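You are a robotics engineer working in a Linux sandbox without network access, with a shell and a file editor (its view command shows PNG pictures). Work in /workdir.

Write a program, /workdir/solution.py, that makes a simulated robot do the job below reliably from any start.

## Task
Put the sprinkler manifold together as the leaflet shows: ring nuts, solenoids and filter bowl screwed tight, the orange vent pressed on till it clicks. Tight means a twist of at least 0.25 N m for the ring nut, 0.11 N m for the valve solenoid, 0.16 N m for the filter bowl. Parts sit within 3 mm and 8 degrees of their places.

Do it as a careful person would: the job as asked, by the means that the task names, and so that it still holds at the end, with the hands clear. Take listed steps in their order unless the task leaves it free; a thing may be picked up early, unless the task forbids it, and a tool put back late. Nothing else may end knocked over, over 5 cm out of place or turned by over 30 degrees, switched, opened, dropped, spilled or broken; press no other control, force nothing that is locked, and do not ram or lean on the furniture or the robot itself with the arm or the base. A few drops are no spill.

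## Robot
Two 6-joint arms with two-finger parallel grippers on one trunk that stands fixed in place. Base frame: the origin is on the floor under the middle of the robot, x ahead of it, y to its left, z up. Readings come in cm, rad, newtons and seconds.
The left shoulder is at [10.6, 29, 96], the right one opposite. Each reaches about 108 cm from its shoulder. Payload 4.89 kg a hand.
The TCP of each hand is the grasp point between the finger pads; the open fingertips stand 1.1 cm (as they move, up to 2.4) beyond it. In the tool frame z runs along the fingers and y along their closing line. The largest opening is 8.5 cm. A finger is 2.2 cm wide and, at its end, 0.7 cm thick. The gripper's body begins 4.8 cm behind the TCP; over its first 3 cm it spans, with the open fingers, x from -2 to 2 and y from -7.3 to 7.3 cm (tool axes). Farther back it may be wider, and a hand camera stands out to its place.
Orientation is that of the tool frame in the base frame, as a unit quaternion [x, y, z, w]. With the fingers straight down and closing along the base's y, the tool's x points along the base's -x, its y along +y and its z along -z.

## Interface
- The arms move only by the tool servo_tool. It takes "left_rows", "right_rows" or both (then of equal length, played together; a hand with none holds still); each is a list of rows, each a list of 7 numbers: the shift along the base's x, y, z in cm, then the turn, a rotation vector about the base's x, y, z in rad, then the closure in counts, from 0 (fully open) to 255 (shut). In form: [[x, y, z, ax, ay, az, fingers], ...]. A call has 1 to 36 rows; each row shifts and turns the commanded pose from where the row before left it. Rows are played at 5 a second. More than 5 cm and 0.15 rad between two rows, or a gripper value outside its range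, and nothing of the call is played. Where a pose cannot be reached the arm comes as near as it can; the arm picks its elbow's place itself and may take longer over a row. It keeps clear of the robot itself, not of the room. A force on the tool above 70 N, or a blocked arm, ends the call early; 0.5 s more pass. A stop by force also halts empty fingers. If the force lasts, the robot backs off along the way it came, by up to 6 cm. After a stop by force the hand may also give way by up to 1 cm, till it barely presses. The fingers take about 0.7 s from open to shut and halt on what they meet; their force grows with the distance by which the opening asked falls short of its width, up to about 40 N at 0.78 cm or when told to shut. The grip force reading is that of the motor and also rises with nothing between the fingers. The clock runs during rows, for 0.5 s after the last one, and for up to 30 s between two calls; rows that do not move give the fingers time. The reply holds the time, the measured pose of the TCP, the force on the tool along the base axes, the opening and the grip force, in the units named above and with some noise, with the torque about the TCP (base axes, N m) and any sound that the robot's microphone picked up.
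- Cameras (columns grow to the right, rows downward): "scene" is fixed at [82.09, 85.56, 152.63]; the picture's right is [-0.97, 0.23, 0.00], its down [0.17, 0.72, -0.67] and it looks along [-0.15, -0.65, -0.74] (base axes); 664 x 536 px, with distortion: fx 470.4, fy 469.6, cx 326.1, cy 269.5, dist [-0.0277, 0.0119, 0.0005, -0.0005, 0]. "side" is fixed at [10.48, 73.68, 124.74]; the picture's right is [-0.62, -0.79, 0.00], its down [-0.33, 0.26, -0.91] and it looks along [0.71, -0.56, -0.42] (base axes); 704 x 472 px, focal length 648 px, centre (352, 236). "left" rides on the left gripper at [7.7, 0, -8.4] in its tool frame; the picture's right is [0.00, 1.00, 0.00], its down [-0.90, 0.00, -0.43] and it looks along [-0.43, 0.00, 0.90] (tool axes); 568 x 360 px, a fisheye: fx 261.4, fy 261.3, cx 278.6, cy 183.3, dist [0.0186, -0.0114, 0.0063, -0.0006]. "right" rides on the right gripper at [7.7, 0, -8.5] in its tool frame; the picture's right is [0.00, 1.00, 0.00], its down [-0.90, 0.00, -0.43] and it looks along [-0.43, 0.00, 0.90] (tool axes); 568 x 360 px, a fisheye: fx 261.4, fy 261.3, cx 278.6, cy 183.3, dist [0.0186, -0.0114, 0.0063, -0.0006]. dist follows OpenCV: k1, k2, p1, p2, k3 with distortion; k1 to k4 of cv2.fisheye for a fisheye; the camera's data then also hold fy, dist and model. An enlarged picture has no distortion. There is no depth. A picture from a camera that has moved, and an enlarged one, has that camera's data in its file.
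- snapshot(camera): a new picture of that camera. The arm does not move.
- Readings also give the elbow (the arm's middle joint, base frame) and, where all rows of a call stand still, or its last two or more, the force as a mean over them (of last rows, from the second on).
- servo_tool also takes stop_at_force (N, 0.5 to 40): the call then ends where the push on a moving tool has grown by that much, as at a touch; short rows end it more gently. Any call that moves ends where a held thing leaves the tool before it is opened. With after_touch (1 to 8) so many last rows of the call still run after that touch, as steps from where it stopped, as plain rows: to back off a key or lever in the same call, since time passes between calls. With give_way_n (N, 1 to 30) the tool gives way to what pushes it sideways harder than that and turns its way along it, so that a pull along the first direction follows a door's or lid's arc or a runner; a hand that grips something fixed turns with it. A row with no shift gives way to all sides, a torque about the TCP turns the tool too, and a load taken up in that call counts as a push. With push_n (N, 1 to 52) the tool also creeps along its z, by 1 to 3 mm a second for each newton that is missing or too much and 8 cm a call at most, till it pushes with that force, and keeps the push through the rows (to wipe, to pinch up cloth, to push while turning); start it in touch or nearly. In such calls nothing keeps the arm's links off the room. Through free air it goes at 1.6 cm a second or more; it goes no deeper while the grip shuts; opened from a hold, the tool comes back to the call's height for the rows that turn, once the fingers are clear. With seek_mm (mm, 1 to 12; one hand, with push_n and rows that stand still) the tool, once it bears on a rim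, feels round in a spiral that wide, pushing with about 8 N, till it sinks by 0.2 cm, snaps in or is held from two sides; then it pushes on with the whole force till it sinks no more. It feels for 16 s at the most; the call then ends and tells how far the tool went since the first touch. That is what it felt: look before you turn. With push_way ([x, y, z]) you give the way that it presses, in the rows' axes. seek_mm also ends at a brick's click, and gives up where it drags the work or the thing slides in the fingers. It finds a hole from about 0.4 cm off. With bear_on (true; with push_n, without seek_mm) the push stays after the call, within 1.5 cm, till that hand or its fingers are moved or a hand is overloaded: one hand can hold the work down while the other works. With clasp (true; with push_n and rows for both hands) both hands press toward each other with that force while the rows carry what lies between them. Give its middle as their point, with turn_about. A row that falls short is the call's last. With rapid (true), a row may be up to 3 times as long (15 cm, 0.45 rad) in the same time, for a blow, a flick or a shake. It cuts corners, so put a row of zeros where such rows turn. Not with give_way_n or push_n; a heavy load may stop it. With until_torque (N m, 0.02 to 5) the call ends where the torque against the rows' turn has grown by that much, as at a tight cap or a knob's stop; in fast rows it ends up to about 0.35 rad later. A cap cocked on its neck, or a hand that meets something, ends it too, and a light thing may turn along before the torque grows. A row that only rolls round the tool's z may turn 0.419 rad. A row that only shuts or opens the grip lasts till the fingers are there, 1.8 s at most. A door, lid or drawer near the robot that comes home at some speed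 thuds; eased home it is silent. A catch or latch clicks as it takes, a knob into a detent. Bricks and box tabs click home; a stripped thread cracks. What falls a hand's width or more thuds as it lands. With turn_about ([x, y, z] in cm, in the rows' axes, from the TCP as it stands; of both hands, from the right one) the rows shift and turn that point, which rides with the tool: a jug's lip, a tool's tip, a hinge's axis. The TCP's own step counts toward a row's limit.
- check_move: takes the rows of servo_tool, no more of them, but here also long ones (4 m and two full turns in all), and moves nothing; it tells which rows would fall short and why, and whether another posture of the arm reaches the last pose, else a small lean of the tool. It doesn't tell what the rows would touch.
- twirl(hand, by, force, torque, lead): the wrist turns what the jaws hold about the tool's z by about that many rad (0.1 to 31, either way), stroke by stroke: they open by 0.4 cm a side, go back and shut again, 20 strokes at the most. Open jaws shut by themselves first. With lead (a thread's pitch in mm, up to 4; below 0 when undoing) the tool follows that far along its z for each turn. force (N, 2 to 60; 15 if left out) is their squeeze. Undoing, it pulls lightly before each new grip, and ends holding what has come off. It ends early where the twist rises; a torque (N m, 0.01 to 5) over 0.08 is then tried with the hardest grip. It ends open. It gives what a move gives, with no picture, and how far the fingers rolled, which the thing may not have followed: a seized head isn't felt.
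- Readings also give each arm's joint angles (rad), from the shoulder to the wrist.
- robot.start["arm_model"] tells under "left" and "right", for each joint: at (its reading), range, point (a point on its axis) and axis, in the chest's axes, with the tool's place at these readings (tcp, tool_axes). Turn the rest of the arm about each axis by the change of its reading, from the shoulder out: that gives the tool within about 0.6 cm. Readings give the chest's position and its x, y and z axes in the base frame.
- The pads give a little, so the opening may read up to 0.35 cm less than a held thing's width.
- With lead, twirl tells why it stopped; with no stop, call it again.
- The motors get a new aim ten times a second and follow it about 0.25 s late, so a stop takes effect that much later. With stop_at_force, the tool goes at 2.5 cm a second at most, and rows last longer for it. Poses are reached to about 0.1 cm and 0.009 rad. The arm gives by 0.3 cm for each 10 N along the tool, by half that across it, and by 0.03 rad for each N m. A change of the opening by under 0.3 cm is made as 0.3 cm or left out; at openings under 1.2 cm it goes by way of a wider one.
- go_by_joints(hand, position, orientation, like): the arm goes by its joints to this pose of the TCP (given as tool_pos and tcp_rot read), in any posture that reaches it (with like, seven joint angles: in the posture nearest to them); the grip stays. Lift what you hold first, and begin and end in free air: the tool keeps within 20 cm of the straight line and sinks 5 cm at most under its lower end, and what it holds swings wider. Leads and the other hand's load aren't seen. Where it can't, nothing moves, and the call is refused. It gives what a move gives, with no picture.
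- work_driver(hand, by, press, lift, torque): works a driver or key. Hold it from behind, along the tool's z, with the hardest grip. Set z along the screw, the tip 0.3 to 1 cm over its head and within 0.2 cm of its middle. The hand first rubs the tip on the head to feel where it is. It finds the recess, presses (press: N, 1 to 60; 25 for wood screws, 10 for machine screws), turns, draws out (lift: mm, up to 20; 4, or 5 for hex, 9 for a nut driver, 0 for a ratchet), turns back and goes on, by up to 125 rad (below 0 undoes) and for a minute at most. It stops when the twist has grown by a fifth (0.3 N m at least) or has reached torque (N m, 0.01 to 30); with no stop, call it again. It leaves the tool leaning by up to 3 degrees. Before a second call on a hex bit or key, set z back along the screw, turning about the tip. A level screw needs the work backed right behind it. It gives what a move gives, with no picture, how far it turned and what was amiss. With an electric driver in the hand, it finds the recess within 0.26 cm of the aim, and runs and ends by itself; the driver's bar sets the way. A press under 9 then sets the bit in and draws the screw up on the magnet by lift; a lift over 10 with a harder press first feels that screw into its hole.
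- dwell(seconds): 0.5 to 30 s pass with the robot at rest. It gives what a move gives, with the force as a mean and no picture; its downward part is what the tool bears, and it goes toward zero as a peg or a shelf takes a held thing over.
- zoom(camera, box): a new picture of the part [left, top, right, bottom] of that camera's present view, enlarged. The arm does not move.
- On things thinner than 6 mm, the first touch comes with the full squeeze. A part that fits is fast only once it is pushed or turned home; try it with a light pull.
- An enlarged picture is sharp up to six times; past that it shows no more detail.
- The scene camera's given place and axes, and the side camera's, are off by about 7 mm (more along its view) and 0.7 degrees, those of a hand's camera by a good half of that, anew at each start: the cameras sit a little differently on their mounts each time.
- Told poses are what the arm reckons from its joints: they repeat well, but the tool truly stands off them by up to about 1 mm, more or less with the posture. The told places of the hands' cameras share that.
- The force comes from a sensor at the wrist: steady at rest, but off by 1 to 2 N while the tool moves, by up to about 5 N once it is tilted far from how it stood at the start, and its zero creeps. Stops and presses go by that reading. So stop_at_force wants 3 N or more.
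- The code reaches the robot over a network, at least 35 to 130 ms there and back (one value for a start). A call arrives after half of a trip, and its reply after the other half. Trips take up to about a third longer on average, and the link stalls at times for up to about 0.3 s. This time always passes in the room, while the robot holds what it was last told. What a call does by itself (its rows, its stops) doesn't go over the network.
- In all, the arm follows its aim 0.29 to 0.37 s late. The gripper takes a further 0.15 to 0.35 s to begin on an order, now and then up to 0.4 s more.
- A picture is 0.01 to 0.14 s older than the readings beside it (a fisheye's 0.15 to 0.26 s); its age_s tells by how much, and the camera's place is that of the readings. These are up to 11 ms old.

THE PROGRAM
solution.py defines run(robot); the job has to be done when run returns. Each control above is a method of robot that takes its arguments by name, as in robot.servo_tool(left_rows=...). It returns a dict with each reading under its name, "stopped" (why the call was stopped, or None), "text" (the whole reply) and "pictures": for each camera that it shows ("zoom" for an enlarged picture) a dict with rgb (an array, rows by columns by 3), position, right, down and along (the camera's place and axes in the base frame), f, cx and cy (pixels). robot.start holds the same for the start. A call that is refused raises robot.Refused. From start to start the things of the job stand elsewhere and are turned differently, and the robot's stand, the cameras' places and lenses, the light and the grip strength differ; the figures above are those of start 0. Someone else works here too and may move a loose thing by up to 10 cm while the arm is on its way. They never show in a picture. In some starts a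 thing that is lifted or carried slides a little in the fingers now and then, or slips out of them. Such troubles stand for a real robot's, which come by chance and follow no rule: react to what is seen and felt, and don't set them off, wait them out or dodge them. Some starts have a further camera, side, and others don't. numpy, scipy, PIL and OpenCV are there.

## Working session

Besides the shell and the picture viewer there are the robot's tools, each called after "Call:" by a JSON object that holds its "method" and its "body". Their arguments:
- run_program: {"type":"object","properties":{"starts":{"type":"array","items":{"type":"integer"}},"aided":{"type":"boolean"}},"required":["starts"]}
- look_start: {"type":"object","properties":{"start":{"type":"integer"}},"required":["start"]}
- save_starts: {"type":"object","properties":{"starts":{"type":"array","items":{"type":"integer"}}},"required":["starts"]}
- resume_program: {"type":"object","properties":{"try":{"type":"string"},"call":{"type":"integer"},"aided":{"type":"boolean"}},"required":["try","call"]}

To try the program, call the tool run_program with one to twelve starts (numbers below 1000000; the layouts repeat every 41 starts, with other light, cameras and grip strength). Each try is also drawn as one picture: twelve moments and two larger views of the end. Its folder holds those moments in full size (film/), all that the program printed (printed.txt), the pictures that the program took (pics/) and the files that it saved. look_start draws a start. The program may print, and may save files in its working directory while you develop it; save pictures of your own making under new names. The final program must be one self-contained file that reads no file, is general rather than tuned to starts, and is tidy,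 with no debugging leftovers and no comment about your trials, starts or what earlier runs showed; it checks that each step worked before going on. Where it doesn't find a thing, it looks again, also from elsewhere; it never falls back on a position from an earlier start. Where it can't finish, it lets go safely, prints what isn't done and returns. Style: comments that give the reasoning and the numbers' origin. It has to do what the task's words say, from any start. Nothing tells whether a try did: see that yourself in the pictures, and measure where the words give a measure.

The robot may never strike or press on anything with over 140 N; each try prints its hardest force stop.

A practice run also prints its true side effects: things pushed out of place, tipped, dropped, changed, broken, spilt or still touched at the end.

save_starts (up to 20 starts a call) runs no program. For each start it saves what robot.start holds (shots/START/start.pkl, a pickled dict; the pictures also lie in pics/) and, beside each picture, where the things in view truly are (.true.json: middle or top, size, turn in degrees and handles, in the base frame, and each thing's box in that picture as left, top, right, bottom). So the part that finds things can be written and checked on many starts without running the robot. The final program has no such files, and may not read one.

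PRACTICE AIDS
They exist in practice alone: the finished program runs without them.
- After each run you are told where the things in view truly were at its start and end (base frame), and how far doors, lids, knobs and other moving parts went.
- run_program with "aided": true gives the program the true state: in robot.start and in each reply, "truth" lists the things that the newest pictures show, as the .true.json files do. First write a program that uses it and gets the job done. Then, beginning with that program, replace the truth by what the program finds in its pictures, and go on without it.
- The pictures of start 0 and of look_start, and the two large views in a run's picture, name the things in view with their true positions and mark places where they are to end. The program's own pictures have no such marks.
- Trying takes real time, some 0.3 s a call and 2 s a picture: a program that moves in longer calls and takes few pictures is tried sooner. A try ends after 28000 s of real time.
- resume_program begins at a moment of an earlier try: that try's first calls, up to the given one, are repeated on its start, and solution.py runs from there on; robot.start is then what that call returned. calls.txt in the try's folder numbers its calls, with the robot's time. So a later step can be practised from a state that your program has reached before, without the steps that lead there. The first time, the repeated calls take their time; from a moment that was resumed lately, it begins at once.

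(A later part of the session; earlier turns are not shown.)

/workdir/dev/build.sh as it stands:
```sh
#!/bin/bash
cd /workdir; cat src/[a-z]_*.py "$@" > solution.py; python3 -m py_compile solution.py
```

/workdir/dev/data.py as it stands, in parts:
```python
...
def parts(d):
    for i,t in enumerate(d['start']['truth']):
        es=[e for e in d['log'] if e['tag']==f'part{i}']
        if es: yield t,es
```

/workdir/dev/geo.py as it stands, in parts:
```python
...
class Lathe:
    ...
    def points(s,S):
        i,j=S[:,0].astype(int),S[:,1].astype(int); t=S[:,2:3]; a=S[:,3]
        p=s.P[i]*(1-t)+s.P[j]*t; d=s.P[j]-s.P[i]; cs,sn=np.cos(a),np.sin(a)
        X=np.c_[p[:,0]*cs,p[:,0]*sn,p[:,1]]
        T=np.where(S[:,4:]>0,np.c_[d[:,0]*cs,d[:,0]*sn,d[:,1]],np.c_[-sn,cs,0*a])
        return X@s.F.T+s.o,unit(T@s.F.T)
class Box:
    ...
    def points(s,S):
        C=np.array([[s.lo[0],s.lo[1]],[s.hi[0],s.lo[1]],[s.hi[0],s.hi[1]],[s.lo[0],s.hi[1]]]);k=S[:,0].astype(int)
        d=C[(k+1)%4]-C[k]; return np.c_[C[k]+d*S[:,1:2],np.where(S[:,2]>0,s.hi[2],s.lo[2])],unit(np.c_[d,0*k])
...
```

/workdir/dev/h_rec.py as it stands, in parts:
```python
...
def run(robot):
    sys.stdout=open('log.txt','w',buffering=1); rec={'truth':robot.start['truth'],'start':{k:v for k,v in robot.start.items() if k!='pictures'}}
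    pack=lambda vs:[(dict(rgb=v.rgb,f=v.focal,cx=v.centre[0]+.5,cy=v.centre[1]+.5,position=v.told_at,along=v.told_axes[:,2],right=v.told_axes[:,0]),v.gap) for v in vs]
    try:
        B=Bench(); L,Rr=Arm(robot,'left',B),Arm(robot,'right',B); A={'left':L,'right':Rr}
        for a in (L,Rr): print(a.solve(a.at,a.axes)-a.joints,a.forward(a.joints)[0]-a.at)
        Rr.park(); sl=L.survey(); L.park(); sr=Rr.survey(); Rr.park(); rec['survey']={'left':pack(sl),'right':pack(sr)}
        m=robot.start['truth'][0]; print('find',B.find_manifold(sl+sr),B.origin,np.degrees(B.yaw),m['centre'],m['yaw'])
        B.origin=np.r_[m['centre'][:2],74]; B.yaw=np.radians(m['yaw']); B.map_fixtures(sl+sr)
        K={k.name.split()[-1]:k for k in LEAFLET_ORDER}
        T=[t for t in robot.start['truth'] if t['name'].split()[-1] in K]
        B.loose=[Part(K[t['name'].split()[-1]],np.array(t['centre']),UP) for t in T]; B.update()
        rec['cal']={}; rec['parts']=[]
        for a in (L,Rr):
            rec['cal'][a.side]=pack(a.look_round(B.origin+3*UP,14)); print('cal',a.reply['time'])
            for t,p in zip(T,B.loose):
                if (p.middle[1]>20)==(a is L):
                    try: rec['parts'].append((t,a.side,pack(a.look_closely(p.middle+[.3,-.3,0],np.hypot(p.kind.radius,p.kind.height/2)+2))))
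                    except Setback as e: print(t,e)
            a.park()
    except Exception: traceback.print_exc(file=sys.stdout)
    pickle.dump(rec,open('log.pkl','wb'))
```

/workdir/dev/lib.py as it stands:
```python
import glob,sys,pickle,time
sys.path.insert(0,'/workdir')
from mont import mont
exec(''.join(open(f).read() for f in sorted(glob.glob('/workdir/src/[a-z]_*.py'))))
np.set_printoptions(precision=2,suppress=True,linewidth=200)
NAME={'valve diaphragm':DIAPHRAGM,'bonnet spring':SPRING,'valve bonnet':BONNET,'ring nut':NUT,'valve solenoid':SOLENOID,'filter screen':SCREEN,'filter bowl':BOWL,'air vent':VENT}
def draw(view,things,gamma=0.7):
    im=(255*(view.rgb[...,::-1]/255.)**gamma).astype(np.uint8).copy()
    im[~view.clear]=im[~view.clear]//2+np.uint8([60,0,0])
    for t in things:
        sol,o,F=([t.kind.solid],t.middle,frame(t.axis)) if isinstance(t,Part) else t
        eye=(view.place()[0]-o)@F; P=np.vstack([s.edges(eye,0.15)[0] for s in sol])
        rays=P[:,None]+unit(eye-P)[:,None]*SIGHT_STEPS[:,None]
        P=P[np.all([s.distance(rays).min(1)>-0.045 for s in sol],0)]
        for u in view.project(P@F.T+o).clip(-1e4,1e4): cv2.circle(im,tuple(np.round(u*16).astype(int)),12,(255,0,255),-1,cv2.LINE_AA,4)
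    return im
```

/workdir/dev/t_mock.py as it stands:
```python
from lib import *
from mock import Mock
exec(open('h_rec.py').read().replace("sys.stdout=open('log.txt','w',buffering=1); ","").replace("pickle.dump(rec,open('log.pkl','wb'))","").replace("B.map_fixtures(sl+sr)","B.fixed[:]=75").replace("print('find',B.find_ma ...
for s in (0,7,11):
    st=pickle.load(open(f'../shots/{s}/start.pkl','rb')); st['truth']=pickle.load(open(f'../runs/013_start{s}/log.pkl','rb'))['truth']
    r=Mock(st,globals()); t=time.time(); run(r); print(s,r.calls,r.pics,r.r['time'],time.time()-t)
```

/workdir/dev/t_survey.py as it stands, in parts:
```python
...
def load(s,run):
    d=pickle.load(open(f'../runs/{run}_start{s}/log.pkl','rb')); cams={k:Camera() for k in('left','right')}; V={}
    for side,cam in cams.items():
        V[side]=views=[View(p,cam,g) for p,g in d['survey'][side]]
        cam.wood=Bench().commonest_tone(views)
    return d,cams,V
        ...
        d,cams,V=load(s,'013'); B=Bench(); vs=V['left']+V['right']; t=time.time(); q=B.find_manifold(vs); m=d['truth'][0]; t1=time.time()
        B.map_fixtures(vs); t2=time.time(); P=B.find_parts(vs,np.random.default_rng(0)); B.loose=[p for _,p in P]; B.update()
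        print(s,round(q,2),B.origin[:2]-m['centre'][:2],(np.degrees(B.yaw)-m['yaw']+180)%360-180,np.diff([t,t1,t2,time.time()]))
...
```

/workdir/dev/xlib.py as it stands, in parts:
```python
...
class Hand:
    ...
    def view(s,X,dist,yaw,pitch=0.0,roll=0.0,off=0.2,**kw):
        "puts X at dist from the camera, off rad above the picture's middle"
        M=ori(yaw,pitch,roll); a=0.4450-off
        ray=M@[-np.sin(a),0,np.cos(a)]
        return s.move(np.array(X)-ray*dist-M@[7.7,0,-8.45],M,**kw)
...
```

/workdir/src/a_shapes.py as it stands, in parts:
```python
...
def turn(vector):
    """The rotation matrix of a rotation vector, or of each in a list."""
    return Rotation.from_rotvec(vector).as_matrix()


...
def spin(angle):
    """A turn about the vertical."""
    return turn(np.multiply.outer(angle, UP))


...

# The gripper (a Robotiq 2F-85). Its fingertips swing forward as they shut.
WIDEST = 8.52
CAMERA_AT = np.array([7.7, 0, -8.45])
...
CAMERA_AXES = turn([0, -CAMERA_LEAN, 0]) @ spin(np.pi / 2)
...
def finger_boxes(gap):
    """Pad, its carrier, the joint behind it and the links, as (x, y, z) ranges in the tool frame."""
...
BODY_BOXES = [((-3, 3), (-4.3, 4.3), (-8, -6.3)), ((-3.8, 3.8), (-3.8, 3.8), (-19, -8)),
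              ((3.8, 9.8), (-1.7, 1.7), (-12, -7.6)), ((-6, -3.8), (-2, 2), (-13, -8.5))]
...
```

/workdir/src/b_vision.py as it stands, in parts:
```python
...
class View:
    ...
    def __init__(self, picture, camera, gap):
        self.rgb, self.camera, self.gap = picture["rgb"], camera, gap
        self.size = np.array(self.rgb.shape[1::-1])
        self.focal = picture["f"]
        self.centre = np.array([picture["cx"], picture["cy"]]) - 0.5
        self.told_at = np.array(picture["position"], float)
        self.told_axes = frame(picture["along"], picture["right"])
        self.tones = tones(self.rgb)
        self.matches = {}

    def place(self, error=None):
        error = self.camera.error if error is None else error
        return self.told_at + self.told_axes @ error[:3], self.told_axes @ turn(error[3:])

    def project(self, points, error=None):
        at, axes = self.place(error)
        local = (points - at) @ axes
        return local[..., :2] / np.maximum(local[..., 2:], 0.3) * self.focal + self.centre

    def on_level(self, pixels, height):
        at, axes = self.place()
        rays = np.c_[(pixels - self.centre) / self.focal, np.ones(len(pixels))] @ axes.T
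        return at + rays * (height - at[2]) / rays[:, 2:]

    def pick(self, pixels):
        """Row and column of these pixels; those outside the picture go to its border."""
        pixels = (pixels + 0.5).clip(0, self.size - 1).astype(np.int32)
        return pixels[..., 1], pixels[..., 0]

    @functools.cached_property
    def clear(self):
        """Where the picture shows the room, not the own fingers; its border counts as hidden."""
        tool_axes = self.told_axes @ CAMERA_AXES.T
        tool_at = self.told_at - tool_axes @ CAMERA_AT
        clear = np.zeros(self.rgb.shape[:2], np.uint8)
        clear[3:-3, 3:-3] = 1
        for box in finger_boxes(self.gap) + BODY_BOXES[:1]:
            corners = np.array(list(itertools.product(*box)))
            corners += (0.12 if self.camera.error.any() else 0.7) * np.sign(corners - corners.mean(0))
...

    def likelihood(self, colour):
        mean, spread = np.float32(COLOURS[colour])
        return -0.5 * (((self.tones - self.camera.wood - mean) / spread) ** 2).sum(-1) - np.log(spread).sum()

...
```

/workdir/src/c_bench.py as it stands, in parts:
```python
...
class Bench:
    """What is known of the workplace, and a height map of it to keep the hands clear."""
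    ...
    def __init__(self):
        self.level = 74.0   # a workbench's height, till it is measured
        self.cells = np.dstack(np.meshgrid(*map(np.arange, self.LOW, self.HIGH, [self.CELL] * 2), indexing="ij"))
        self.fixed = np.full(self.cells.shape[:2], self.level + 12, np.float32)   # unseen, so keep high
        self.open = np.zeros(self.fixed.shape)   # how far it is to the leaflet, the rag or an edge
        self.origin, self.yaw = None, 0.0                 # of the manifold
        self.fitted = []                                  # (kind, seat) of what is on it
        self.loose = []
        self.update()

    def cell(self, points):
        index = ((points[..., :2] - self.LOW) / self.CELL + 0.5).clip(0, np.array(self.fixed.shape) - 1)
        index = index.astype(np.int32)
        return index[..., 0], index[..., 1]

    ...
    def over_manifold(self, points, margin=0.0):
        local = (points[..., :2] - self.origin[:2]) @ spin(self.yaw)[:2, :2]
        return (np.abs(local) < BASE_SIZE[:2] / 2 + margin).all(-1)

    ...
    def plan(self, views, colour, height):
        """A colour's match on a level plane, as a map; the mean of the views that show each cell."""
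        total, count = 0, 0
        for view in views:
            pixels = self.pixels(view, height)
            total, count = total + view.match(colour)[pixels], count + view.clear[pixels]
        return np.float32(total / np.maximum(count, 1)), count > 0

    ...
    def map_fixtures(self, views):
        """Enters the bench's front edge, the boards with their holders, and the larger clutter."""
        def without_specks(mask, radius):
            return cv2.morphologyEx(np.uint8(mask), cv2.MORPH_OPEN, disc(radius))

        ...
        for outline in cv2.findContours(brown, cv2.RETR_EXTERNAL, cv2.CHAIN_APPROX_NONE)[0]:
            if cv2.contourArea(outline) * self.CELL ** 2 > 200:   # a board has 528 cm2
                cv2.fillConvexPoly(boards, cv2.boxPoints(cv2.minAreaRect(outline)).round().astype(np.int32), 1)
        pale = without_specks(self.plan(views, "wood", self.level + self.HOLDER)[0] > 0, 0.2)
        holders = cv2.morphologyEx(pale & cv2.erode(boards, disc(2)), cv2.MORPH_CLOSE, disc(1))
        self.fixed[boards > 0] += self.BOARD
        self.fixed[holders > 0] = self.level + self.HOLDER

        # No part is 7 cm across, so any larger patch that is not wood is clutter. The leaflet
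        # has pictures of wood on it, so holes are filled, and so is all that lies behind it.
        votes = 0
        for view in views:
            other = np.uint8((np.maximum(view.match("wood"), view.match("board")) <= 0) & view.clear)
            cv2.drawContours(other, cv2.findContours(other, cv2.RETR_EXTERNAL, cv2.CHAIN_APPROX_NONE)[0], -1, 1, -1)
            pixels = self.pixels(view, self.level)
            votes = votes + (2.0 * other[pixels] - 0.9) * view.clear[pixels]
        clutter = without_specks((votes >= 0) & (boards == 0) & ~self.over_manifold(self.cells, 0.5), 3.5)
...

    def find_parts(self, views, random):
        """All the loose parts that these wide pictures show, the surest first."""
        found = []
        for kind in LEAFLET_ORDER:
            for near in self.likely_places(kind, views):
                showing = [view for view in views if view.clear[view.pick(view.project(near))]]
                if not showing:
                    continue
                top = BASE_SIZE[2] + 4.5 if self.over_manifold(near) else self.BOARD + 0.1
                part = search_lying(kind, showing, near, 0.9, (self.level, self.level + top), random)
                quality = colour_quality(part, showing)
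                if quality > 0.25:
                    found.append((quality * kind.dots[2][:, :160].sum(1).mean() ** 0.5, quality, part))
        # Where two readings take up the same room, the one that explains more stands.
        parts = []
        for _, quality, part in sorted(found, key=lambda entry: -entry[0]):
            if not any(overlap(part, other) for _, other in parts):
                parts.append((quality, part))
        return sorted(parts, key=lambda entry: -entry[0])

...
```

```bash
cd /workdir; python3 - <<'E'
p='src/c_bench.py'; s=open(p).read()
a=s.index("        # No part is 7 cm across"); b=s.index("    def find_parts")
s=s[:a]+'''        # No part is 7 cm across, so any larger patch that is not wood is clutter. Its height is
        # not seen; a heap that rises 2 in 1 from its outline covers the rag, which is 14 cm high.
        clutter = without_specks((wood <= 0) & (boards == 0) & ~self.over_manifold(self.cells, 0.5), 3.5)
        clutter[:, :20] = clutter[:, -20:] = 1
        front = np.argmax((wood > 0).sum(1) > 0.5 * np.maximum(seen.sum(1), 100))
        clutter[:front] = 1
        self.open = cv2.distanceTransform(1 - clutter, cv2.DIST_L2, 5) * self.CELL
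        clutter[:front] = 0
        self.fixed += np.minimum(2 * self.CELL * cv2.distanceTransform(clutter, cv2.DIST_L2, 5), 15)
        self.fixed[:max(front - round(2 / self.CELL), 0)] = 0

        foot, axes = self.leaflet
        behind, along = np.moveaxis((self.cells - foot[:2]) @ axes[:2, :2], -1, 0)
        slope = ((behind + 0.7) / np.tan(LEAFLET_LEAN)).clip(0, LEAFLET_SIZE[1])
        under = (slope > 0) & (np.abs(along) < LEAFLET_SIZE[0] / 2 + 1.5)
        self.fixed[under] = self.level + slope[under]
        self.open[under] = 0

    def find_leaflet(self, views):
        """Finds the leaflet's foot: a straight line with wood before it and at its ends, but not behind."""
        wood = cv2.blur(self.plan(views, "wood", self.level)[0], (3, 3))
        half = LEAFLET_SIZE[0] / 2
        sheet = np.array(list(itertools.product((0.3, 0.6, 1.5, 3), np.linspace(0.5 - half, half - 0.5, 15))))
        around = np.array(list(itertools.product((-0.4, -1.2), np.linspace(-half, half, 15)))
                          + list(itertools.product((0, 0.5, 1), (-half - 2, -half - 1, half + 1, half + 2))))
        places = self.cells[::2, ::5][self.cells[::2, 0, 0] > self.origin[0] + 8].reshape(-1, 1, 2)
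        best = -np.inf
        for axes in spin(np.radians(np.arange(-36, 37, 1.5))):
            scores = (wood[self.cell(places + around @ axes[:2, :2].T)].mean(1)
                      - wood[self.cell(places + sheet @ axes[:2, :2].T)].mean(1))
            if scores.max() > best:
                best, self.leaflet = scores.max(), (np.r_[places[scores.argmax(), 0], self.level], axes)

    def hide_leaflet(self, view):
        """Its pictures of the parts must not be taken for parts."""
        foot, axes = self.leaflet
        half, top = LEAFLET_SIZE[0] / 2 + 1, LEAFLET_SIZE[1] * turn([0, LEAFLET_LEAN, 0])[:, 2]
        grid = [share * top + [-0.4, side, 0] for share in np.linspace(0, 1, 5) for side in (-half, 0, half)]
        view.hide(np.array(grid) @ axes.T + foot)

'''+s[b:]
s=s.replace("        self.fitted = []   ","        self.leaflet = None                               # the middle of its foot, and its axes\n        self.fitted = []   ")
open(p,'w').write(s)
p='src/a_shapes.py'; s=open(p).read()
s=s.replace('''# The gripper (a Robotiq''','''LEAFLET_SIZE, LEAFLET_LEAN = (43.0, 30.3), np.radians(30)

# The gripper (a Robotiq''')
open(p,'w').write(s)
p='src/b_vision.py'; s=open(p).read()
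a=s.index("    @functools.cached_property\n    def clear"); b=s.index("    def likelihood")
s=s[:a]+'''    def hide(self, corners):
        """Leaves out of account what lies within the outline of these points."""
        at, axes = self.place()
        pixels = self.project(corners[(corners - at) @ axes[:, 2] > 0.3]).clip(-2e4, 2e4).astype(np.int32)
        if len(pixels):
            cv2.fillConvexPoly(self.clear.view(np.uint8), cv2.convexHull(pixels), 0)
            self.matches = {}

'''+s[b:]
s=s.replace('''        self.matches = {}

    def place''','''        self.matches = {}

        # `clear` is where the picture shows the room: not its border, nor the own fingers, whose
        # place in it is 7 mm uncertain until the camera's error is known.
        self.clear = np.pad(self.rgb[3:-3, 3:-3].max(-1) > 3, 3)
        tool_axes = self.told_axes @ CAMERA_AXES.T
        for box in finger_boxes(gap) + BODY_BOXES[:1]:
            corners = np.array(list(itertools.product(*box)))
            corners += (0.12 if camera.error.any() else 0.7) * np.sign(corners - corners.mean(0))
            self.hide((corners - CAMERA_AT) @ tool_axes.T + self.told_at)

    def place''')
open(p,'w').write(s)
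p='dev/t_survey.py'; s=open(p).read()
s=s.replace("B.map_fixtures(vs);","B.find_leaflet(vs); [B.hide_leaflet(v) for v in vs]; B.map_fixtures(vs);")
open(p,'w').write(s)
p='dev/h_rec.py'; s=open(p).read()
s=s.replace("B.map_fixtures(sl+sr)","B.find_leaflet(sl+sr); [B.hide_leaflet(v) for v in sl+sr]; B.map_fixtures(sl+sr)")
open(p,'w').write(s)
E
cd dev; OMP_NUM_THREADS=1 python3 t_survey.py | cut -c1-330
```

```text
0 0.75 [-0.1 -0.3] -1.0 [ 2.99  3.33 10.32]
    bon0.99 bon0.95 spr0.91 nut0.88!(108,-38) nut0.88 dia0.87 ven0.86 nut0.83!(98,-38) nut0.83!(104,-38) dia0.73 bow0.71 spr0.70 nut0.70 spr0.58!(85,0) sol0.29 MISS filter screen[87.4, 57.4, 78.1] MISS valve solenoid[85.2, -0.5, 76.5]
4 0.76 [-0.2  0.4] 0.0 [2.63 3.03 7.25]
    bon0.94 bon0.91 nut0.91 spr0.89 spr0.85 nut0.84!(78,89) nut0.81!(74,89) nut0.76 ven0.70 spr0.68!(86,-3) nut0.66!(119,-43) spr0.63!(77,-8) dia0.62 dia0.59!(121,-43) dia0.53!(71,88) bow0.51 MISS valve diaphragm[98.0, 41.4, 75.0] MISS filter screen[78.5, 37.8, 78.1] MISS valve solenoid[84.7, -4.8, 76.5] MISS valve solenoid[78.6
7 0.68 [-0.2 -0.4] -1.0 [2.85 2.61 7.69]
    bon0.99 bon0.97 dia0.94 spr0.90 bow0.89 nut0.85!(104,19) nut0.80!(105,42) spr0.80!(81,-19) spr0.79 nut0.78!(103,32) nut0.77!(114,42) nut0.75!(108,4) spr0.67!(105,4) spr0.61!(87,-9) scr0.53!(116,47) sol0.53!(105,34) ven0.50 scr0.36!(104,19) MISS valve diaphragm[95.7, 41.8, 75.9] MISS filter screen[89.9, 65.5, 76.9] MISS ring 
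8 0.7 [0.2 0.1] 2.0 [2.49 2.77 9.16]
    bon0.95 scr0.90 bon0.90 nut0.88 dia0.87 bow0.86 nut0.84!(112,-39) dia0.83 nut0.83 nut0.83!(105,-38) spr0.72!(87,-19) spr0.65 sol0.36 ven0.35 MISS bonnet spring[75.3, 52.2, 76.3] MISS valve solenoid[87.2, -18.7, 76.5]
11 0.63 [0.  0.1] -2.0 [2.55 2.72 8.98]
    nut0.94 bon0.92 bon0.92 scr0.90 dia0.85 nut0.83!(114,-39) spr0.81 bow0.76 nut0.75 dia0.75 spr0.67 ven0.66 sol0.41 MISS valve solenoid[87.9, -7.2, 76.5]
18 0.64 [-0.2 -0.3] -2.0 [2.67 2.89 8.16]
    bon0.98 nut0.89!(113,37) spr0.88 bon0.83 nut0.82!(113,-39) spr0.82 nut0.79 nut0.69 spr0.62!(82,-15) bow0.59 scr0.53!(104,-37) scr0.52!(111,-39) spr0.51!(92,14) sol0.48 ven0.33 scr0.29!(96,-32) MISS valve diaphragm[74.3, 35.8, 76.2] MISS valve diaphragm[96.8, 40.9, 75.6] MISS filter screen[85.2, 46.5, 78.1] MISS valve solenoi
24 0.7 [0.  0.1] -1.0 [2.44 2.6  7.7 ]
    bon0.94 bon0.90 nut0.88 spr0.87 spr0.84 bow0.84!(96,-13) spr0.84!(92,-25) dia0.84 nut0.83!(114,-40) dia0.79 ven0.78 nut0.75 nut0.62!(96,19) sol0.40 MISS filter screen[90.1, 60.0, 76.9] MISS valve solenoid[92.5, -23.9, 75.3] MISS filter bowl[93.0, -13.6, 77.2]
26 0.84 [-0.2 -0.4] 0.0 [2.45 2.47 8.29]
    bon0.97 spr0.92 bon0.89 dia0.88 bow0.82 dia0.82 spr0.82 nut0.80 nut0.80 ven0.77 spr0.65!(87,8) spr0.62!(90,-7) MISS filter screen[75.6, 70.8, 76.9] MISS valve solenoid[85.7, 7.9, 76.5] MISS valve solenoid[89.1, -7.0, 76.5]
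```

View /workdir/tmp/m.png

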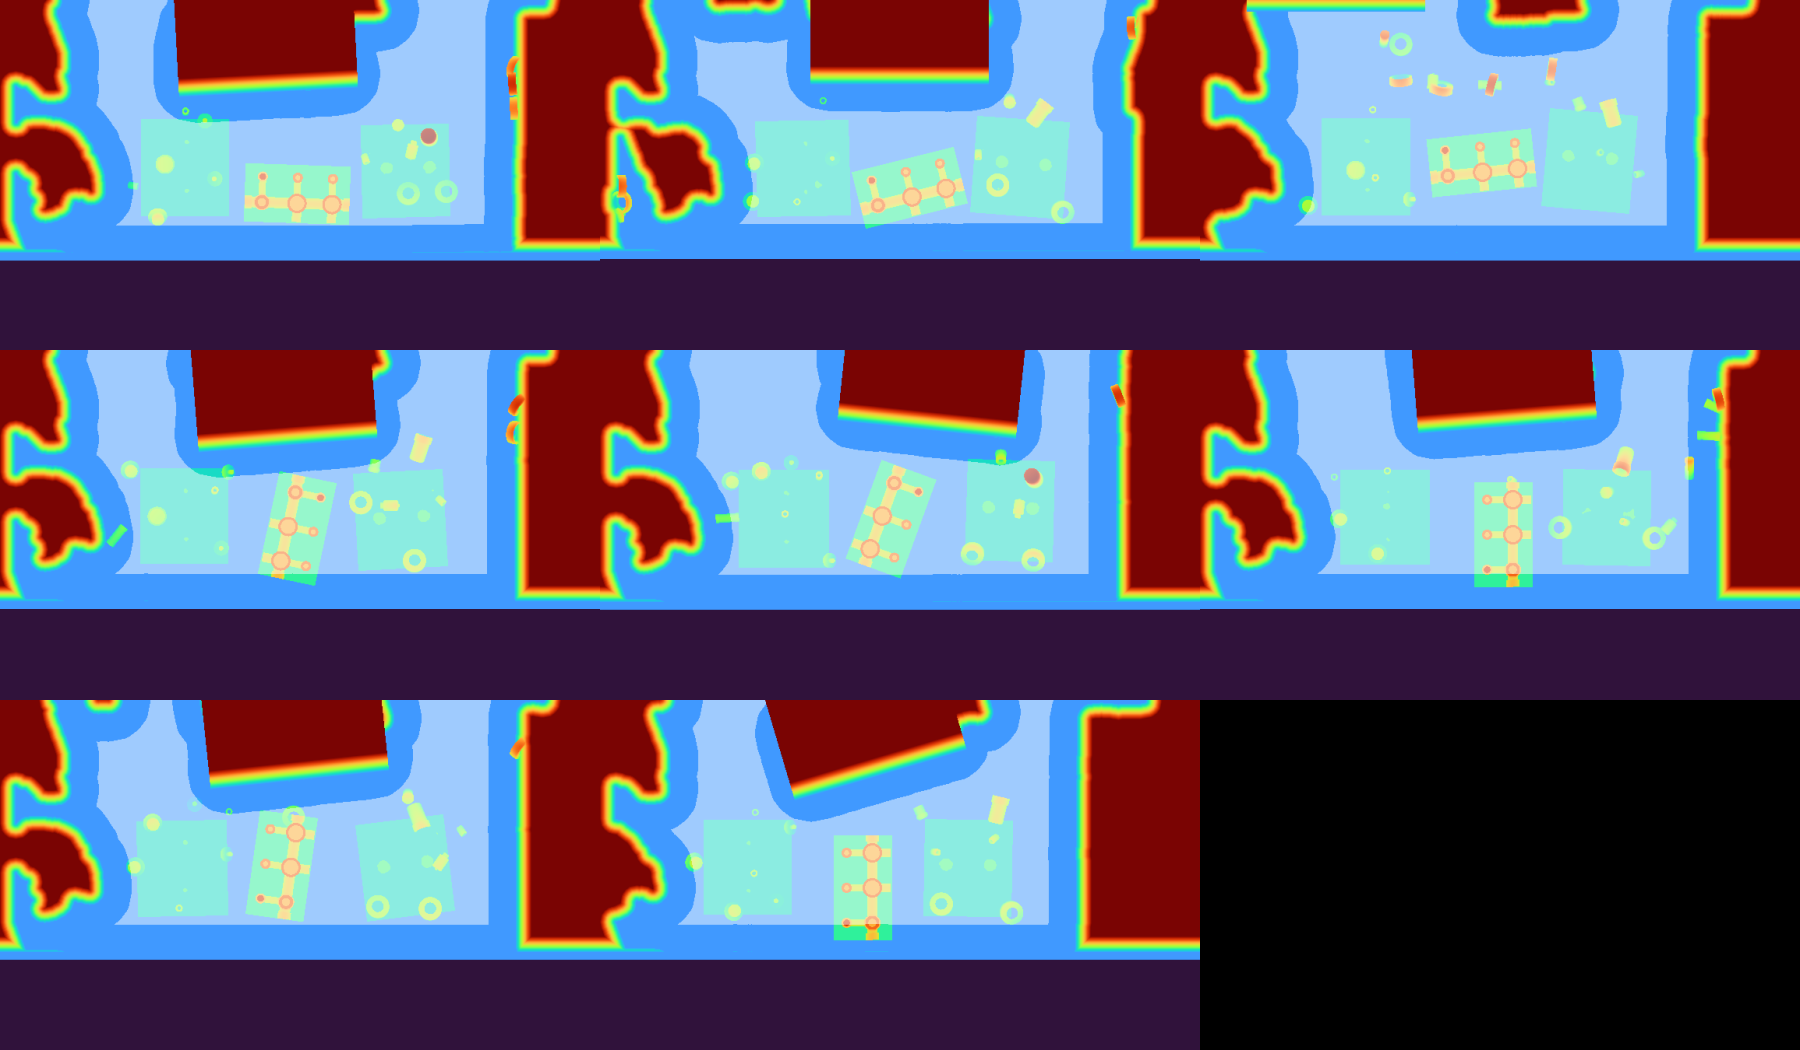

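```bash
cd /workdir; python3 - <<'E'
p='src/c_bench.py'; s=open(p).read()
s=s.replace('''a straight line with wood before it and at its ends, but not behind."""
        wood = cv2.blur(self.plan(views, "wood", self.level)[0], (3, 3))
''','''a straight line with paper behind it, and wood before and beside it."""
        wood, paper = (cv2.blur(self.plan(views, colour, self.level)[0], (3, 3)) for colour in ("wood", "grey"))
''').replace("                      - wood[self.cell(places + sheet","                      + paper[self.cell(places + sheet").replace("self.cells[::2, ::5][self.cells[::2, 0, 0] > self.origin[0] + 8].reshape(-1, 1, 2)","self.cells[::2, ::5][self.cells[::2, 0, 0] > self.origin[0] + 8, 30:-30].reshape(-1, 1, 2)")
open(p,'w').write(s)
E
cd dev; python3 - <<'E'
from t_survey import *
for s in (0,4,7,8,11,18,24,26):
    d,cams,V=load(s,'013'); B=Bench(); vs=V['left']+V['right']; B.origin=np.r_[d['truth'][0]['centre'][:2],74]; B.find_leaflet(vs); print(s,B.leaflet[0],np.degrees(np.arcsin(B.leaflet[1][1,0])).round())
E
sed -i 's/.replace("B.map_fixtures(sl+sr)","B.fixed\[:\]=75")/.replace("B.find_leaflet(sl+sr); [B.hide_leaflet(v) for v in sl+sr]; B.map_fixtures(sl+sr)","B.fixed[:]=75")/' t_mock.py; python3 t_mock.py | grep -v '^\[' ; ./build.sh dev/h_rec.py
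```

```text
0 [102.8  25.   74. ] 3.0
4 [104.8  17.   74. ] 0.0
7 [104.  23.  74.] 2.0
8 [102.  20.  74.] 4.0
11 [106.  10.  74.] -6.0
18 [106.8  16.   74. ] 4.0
24 [106.  17.  74.] 6.0
26 [107.2  22.   74. ] 16.0
cal 51.00000000000001
cal 125.39999999999998
0 78 58 173.60000000000005 1.4990434646606445
cal 50.0
cal 121.99999999999999
7 78 58 168.60000000000002 1.4351775646209717
cal 49.6
cal 122.2
11 80 58 170.20000000000007 1.4449725151062012
```

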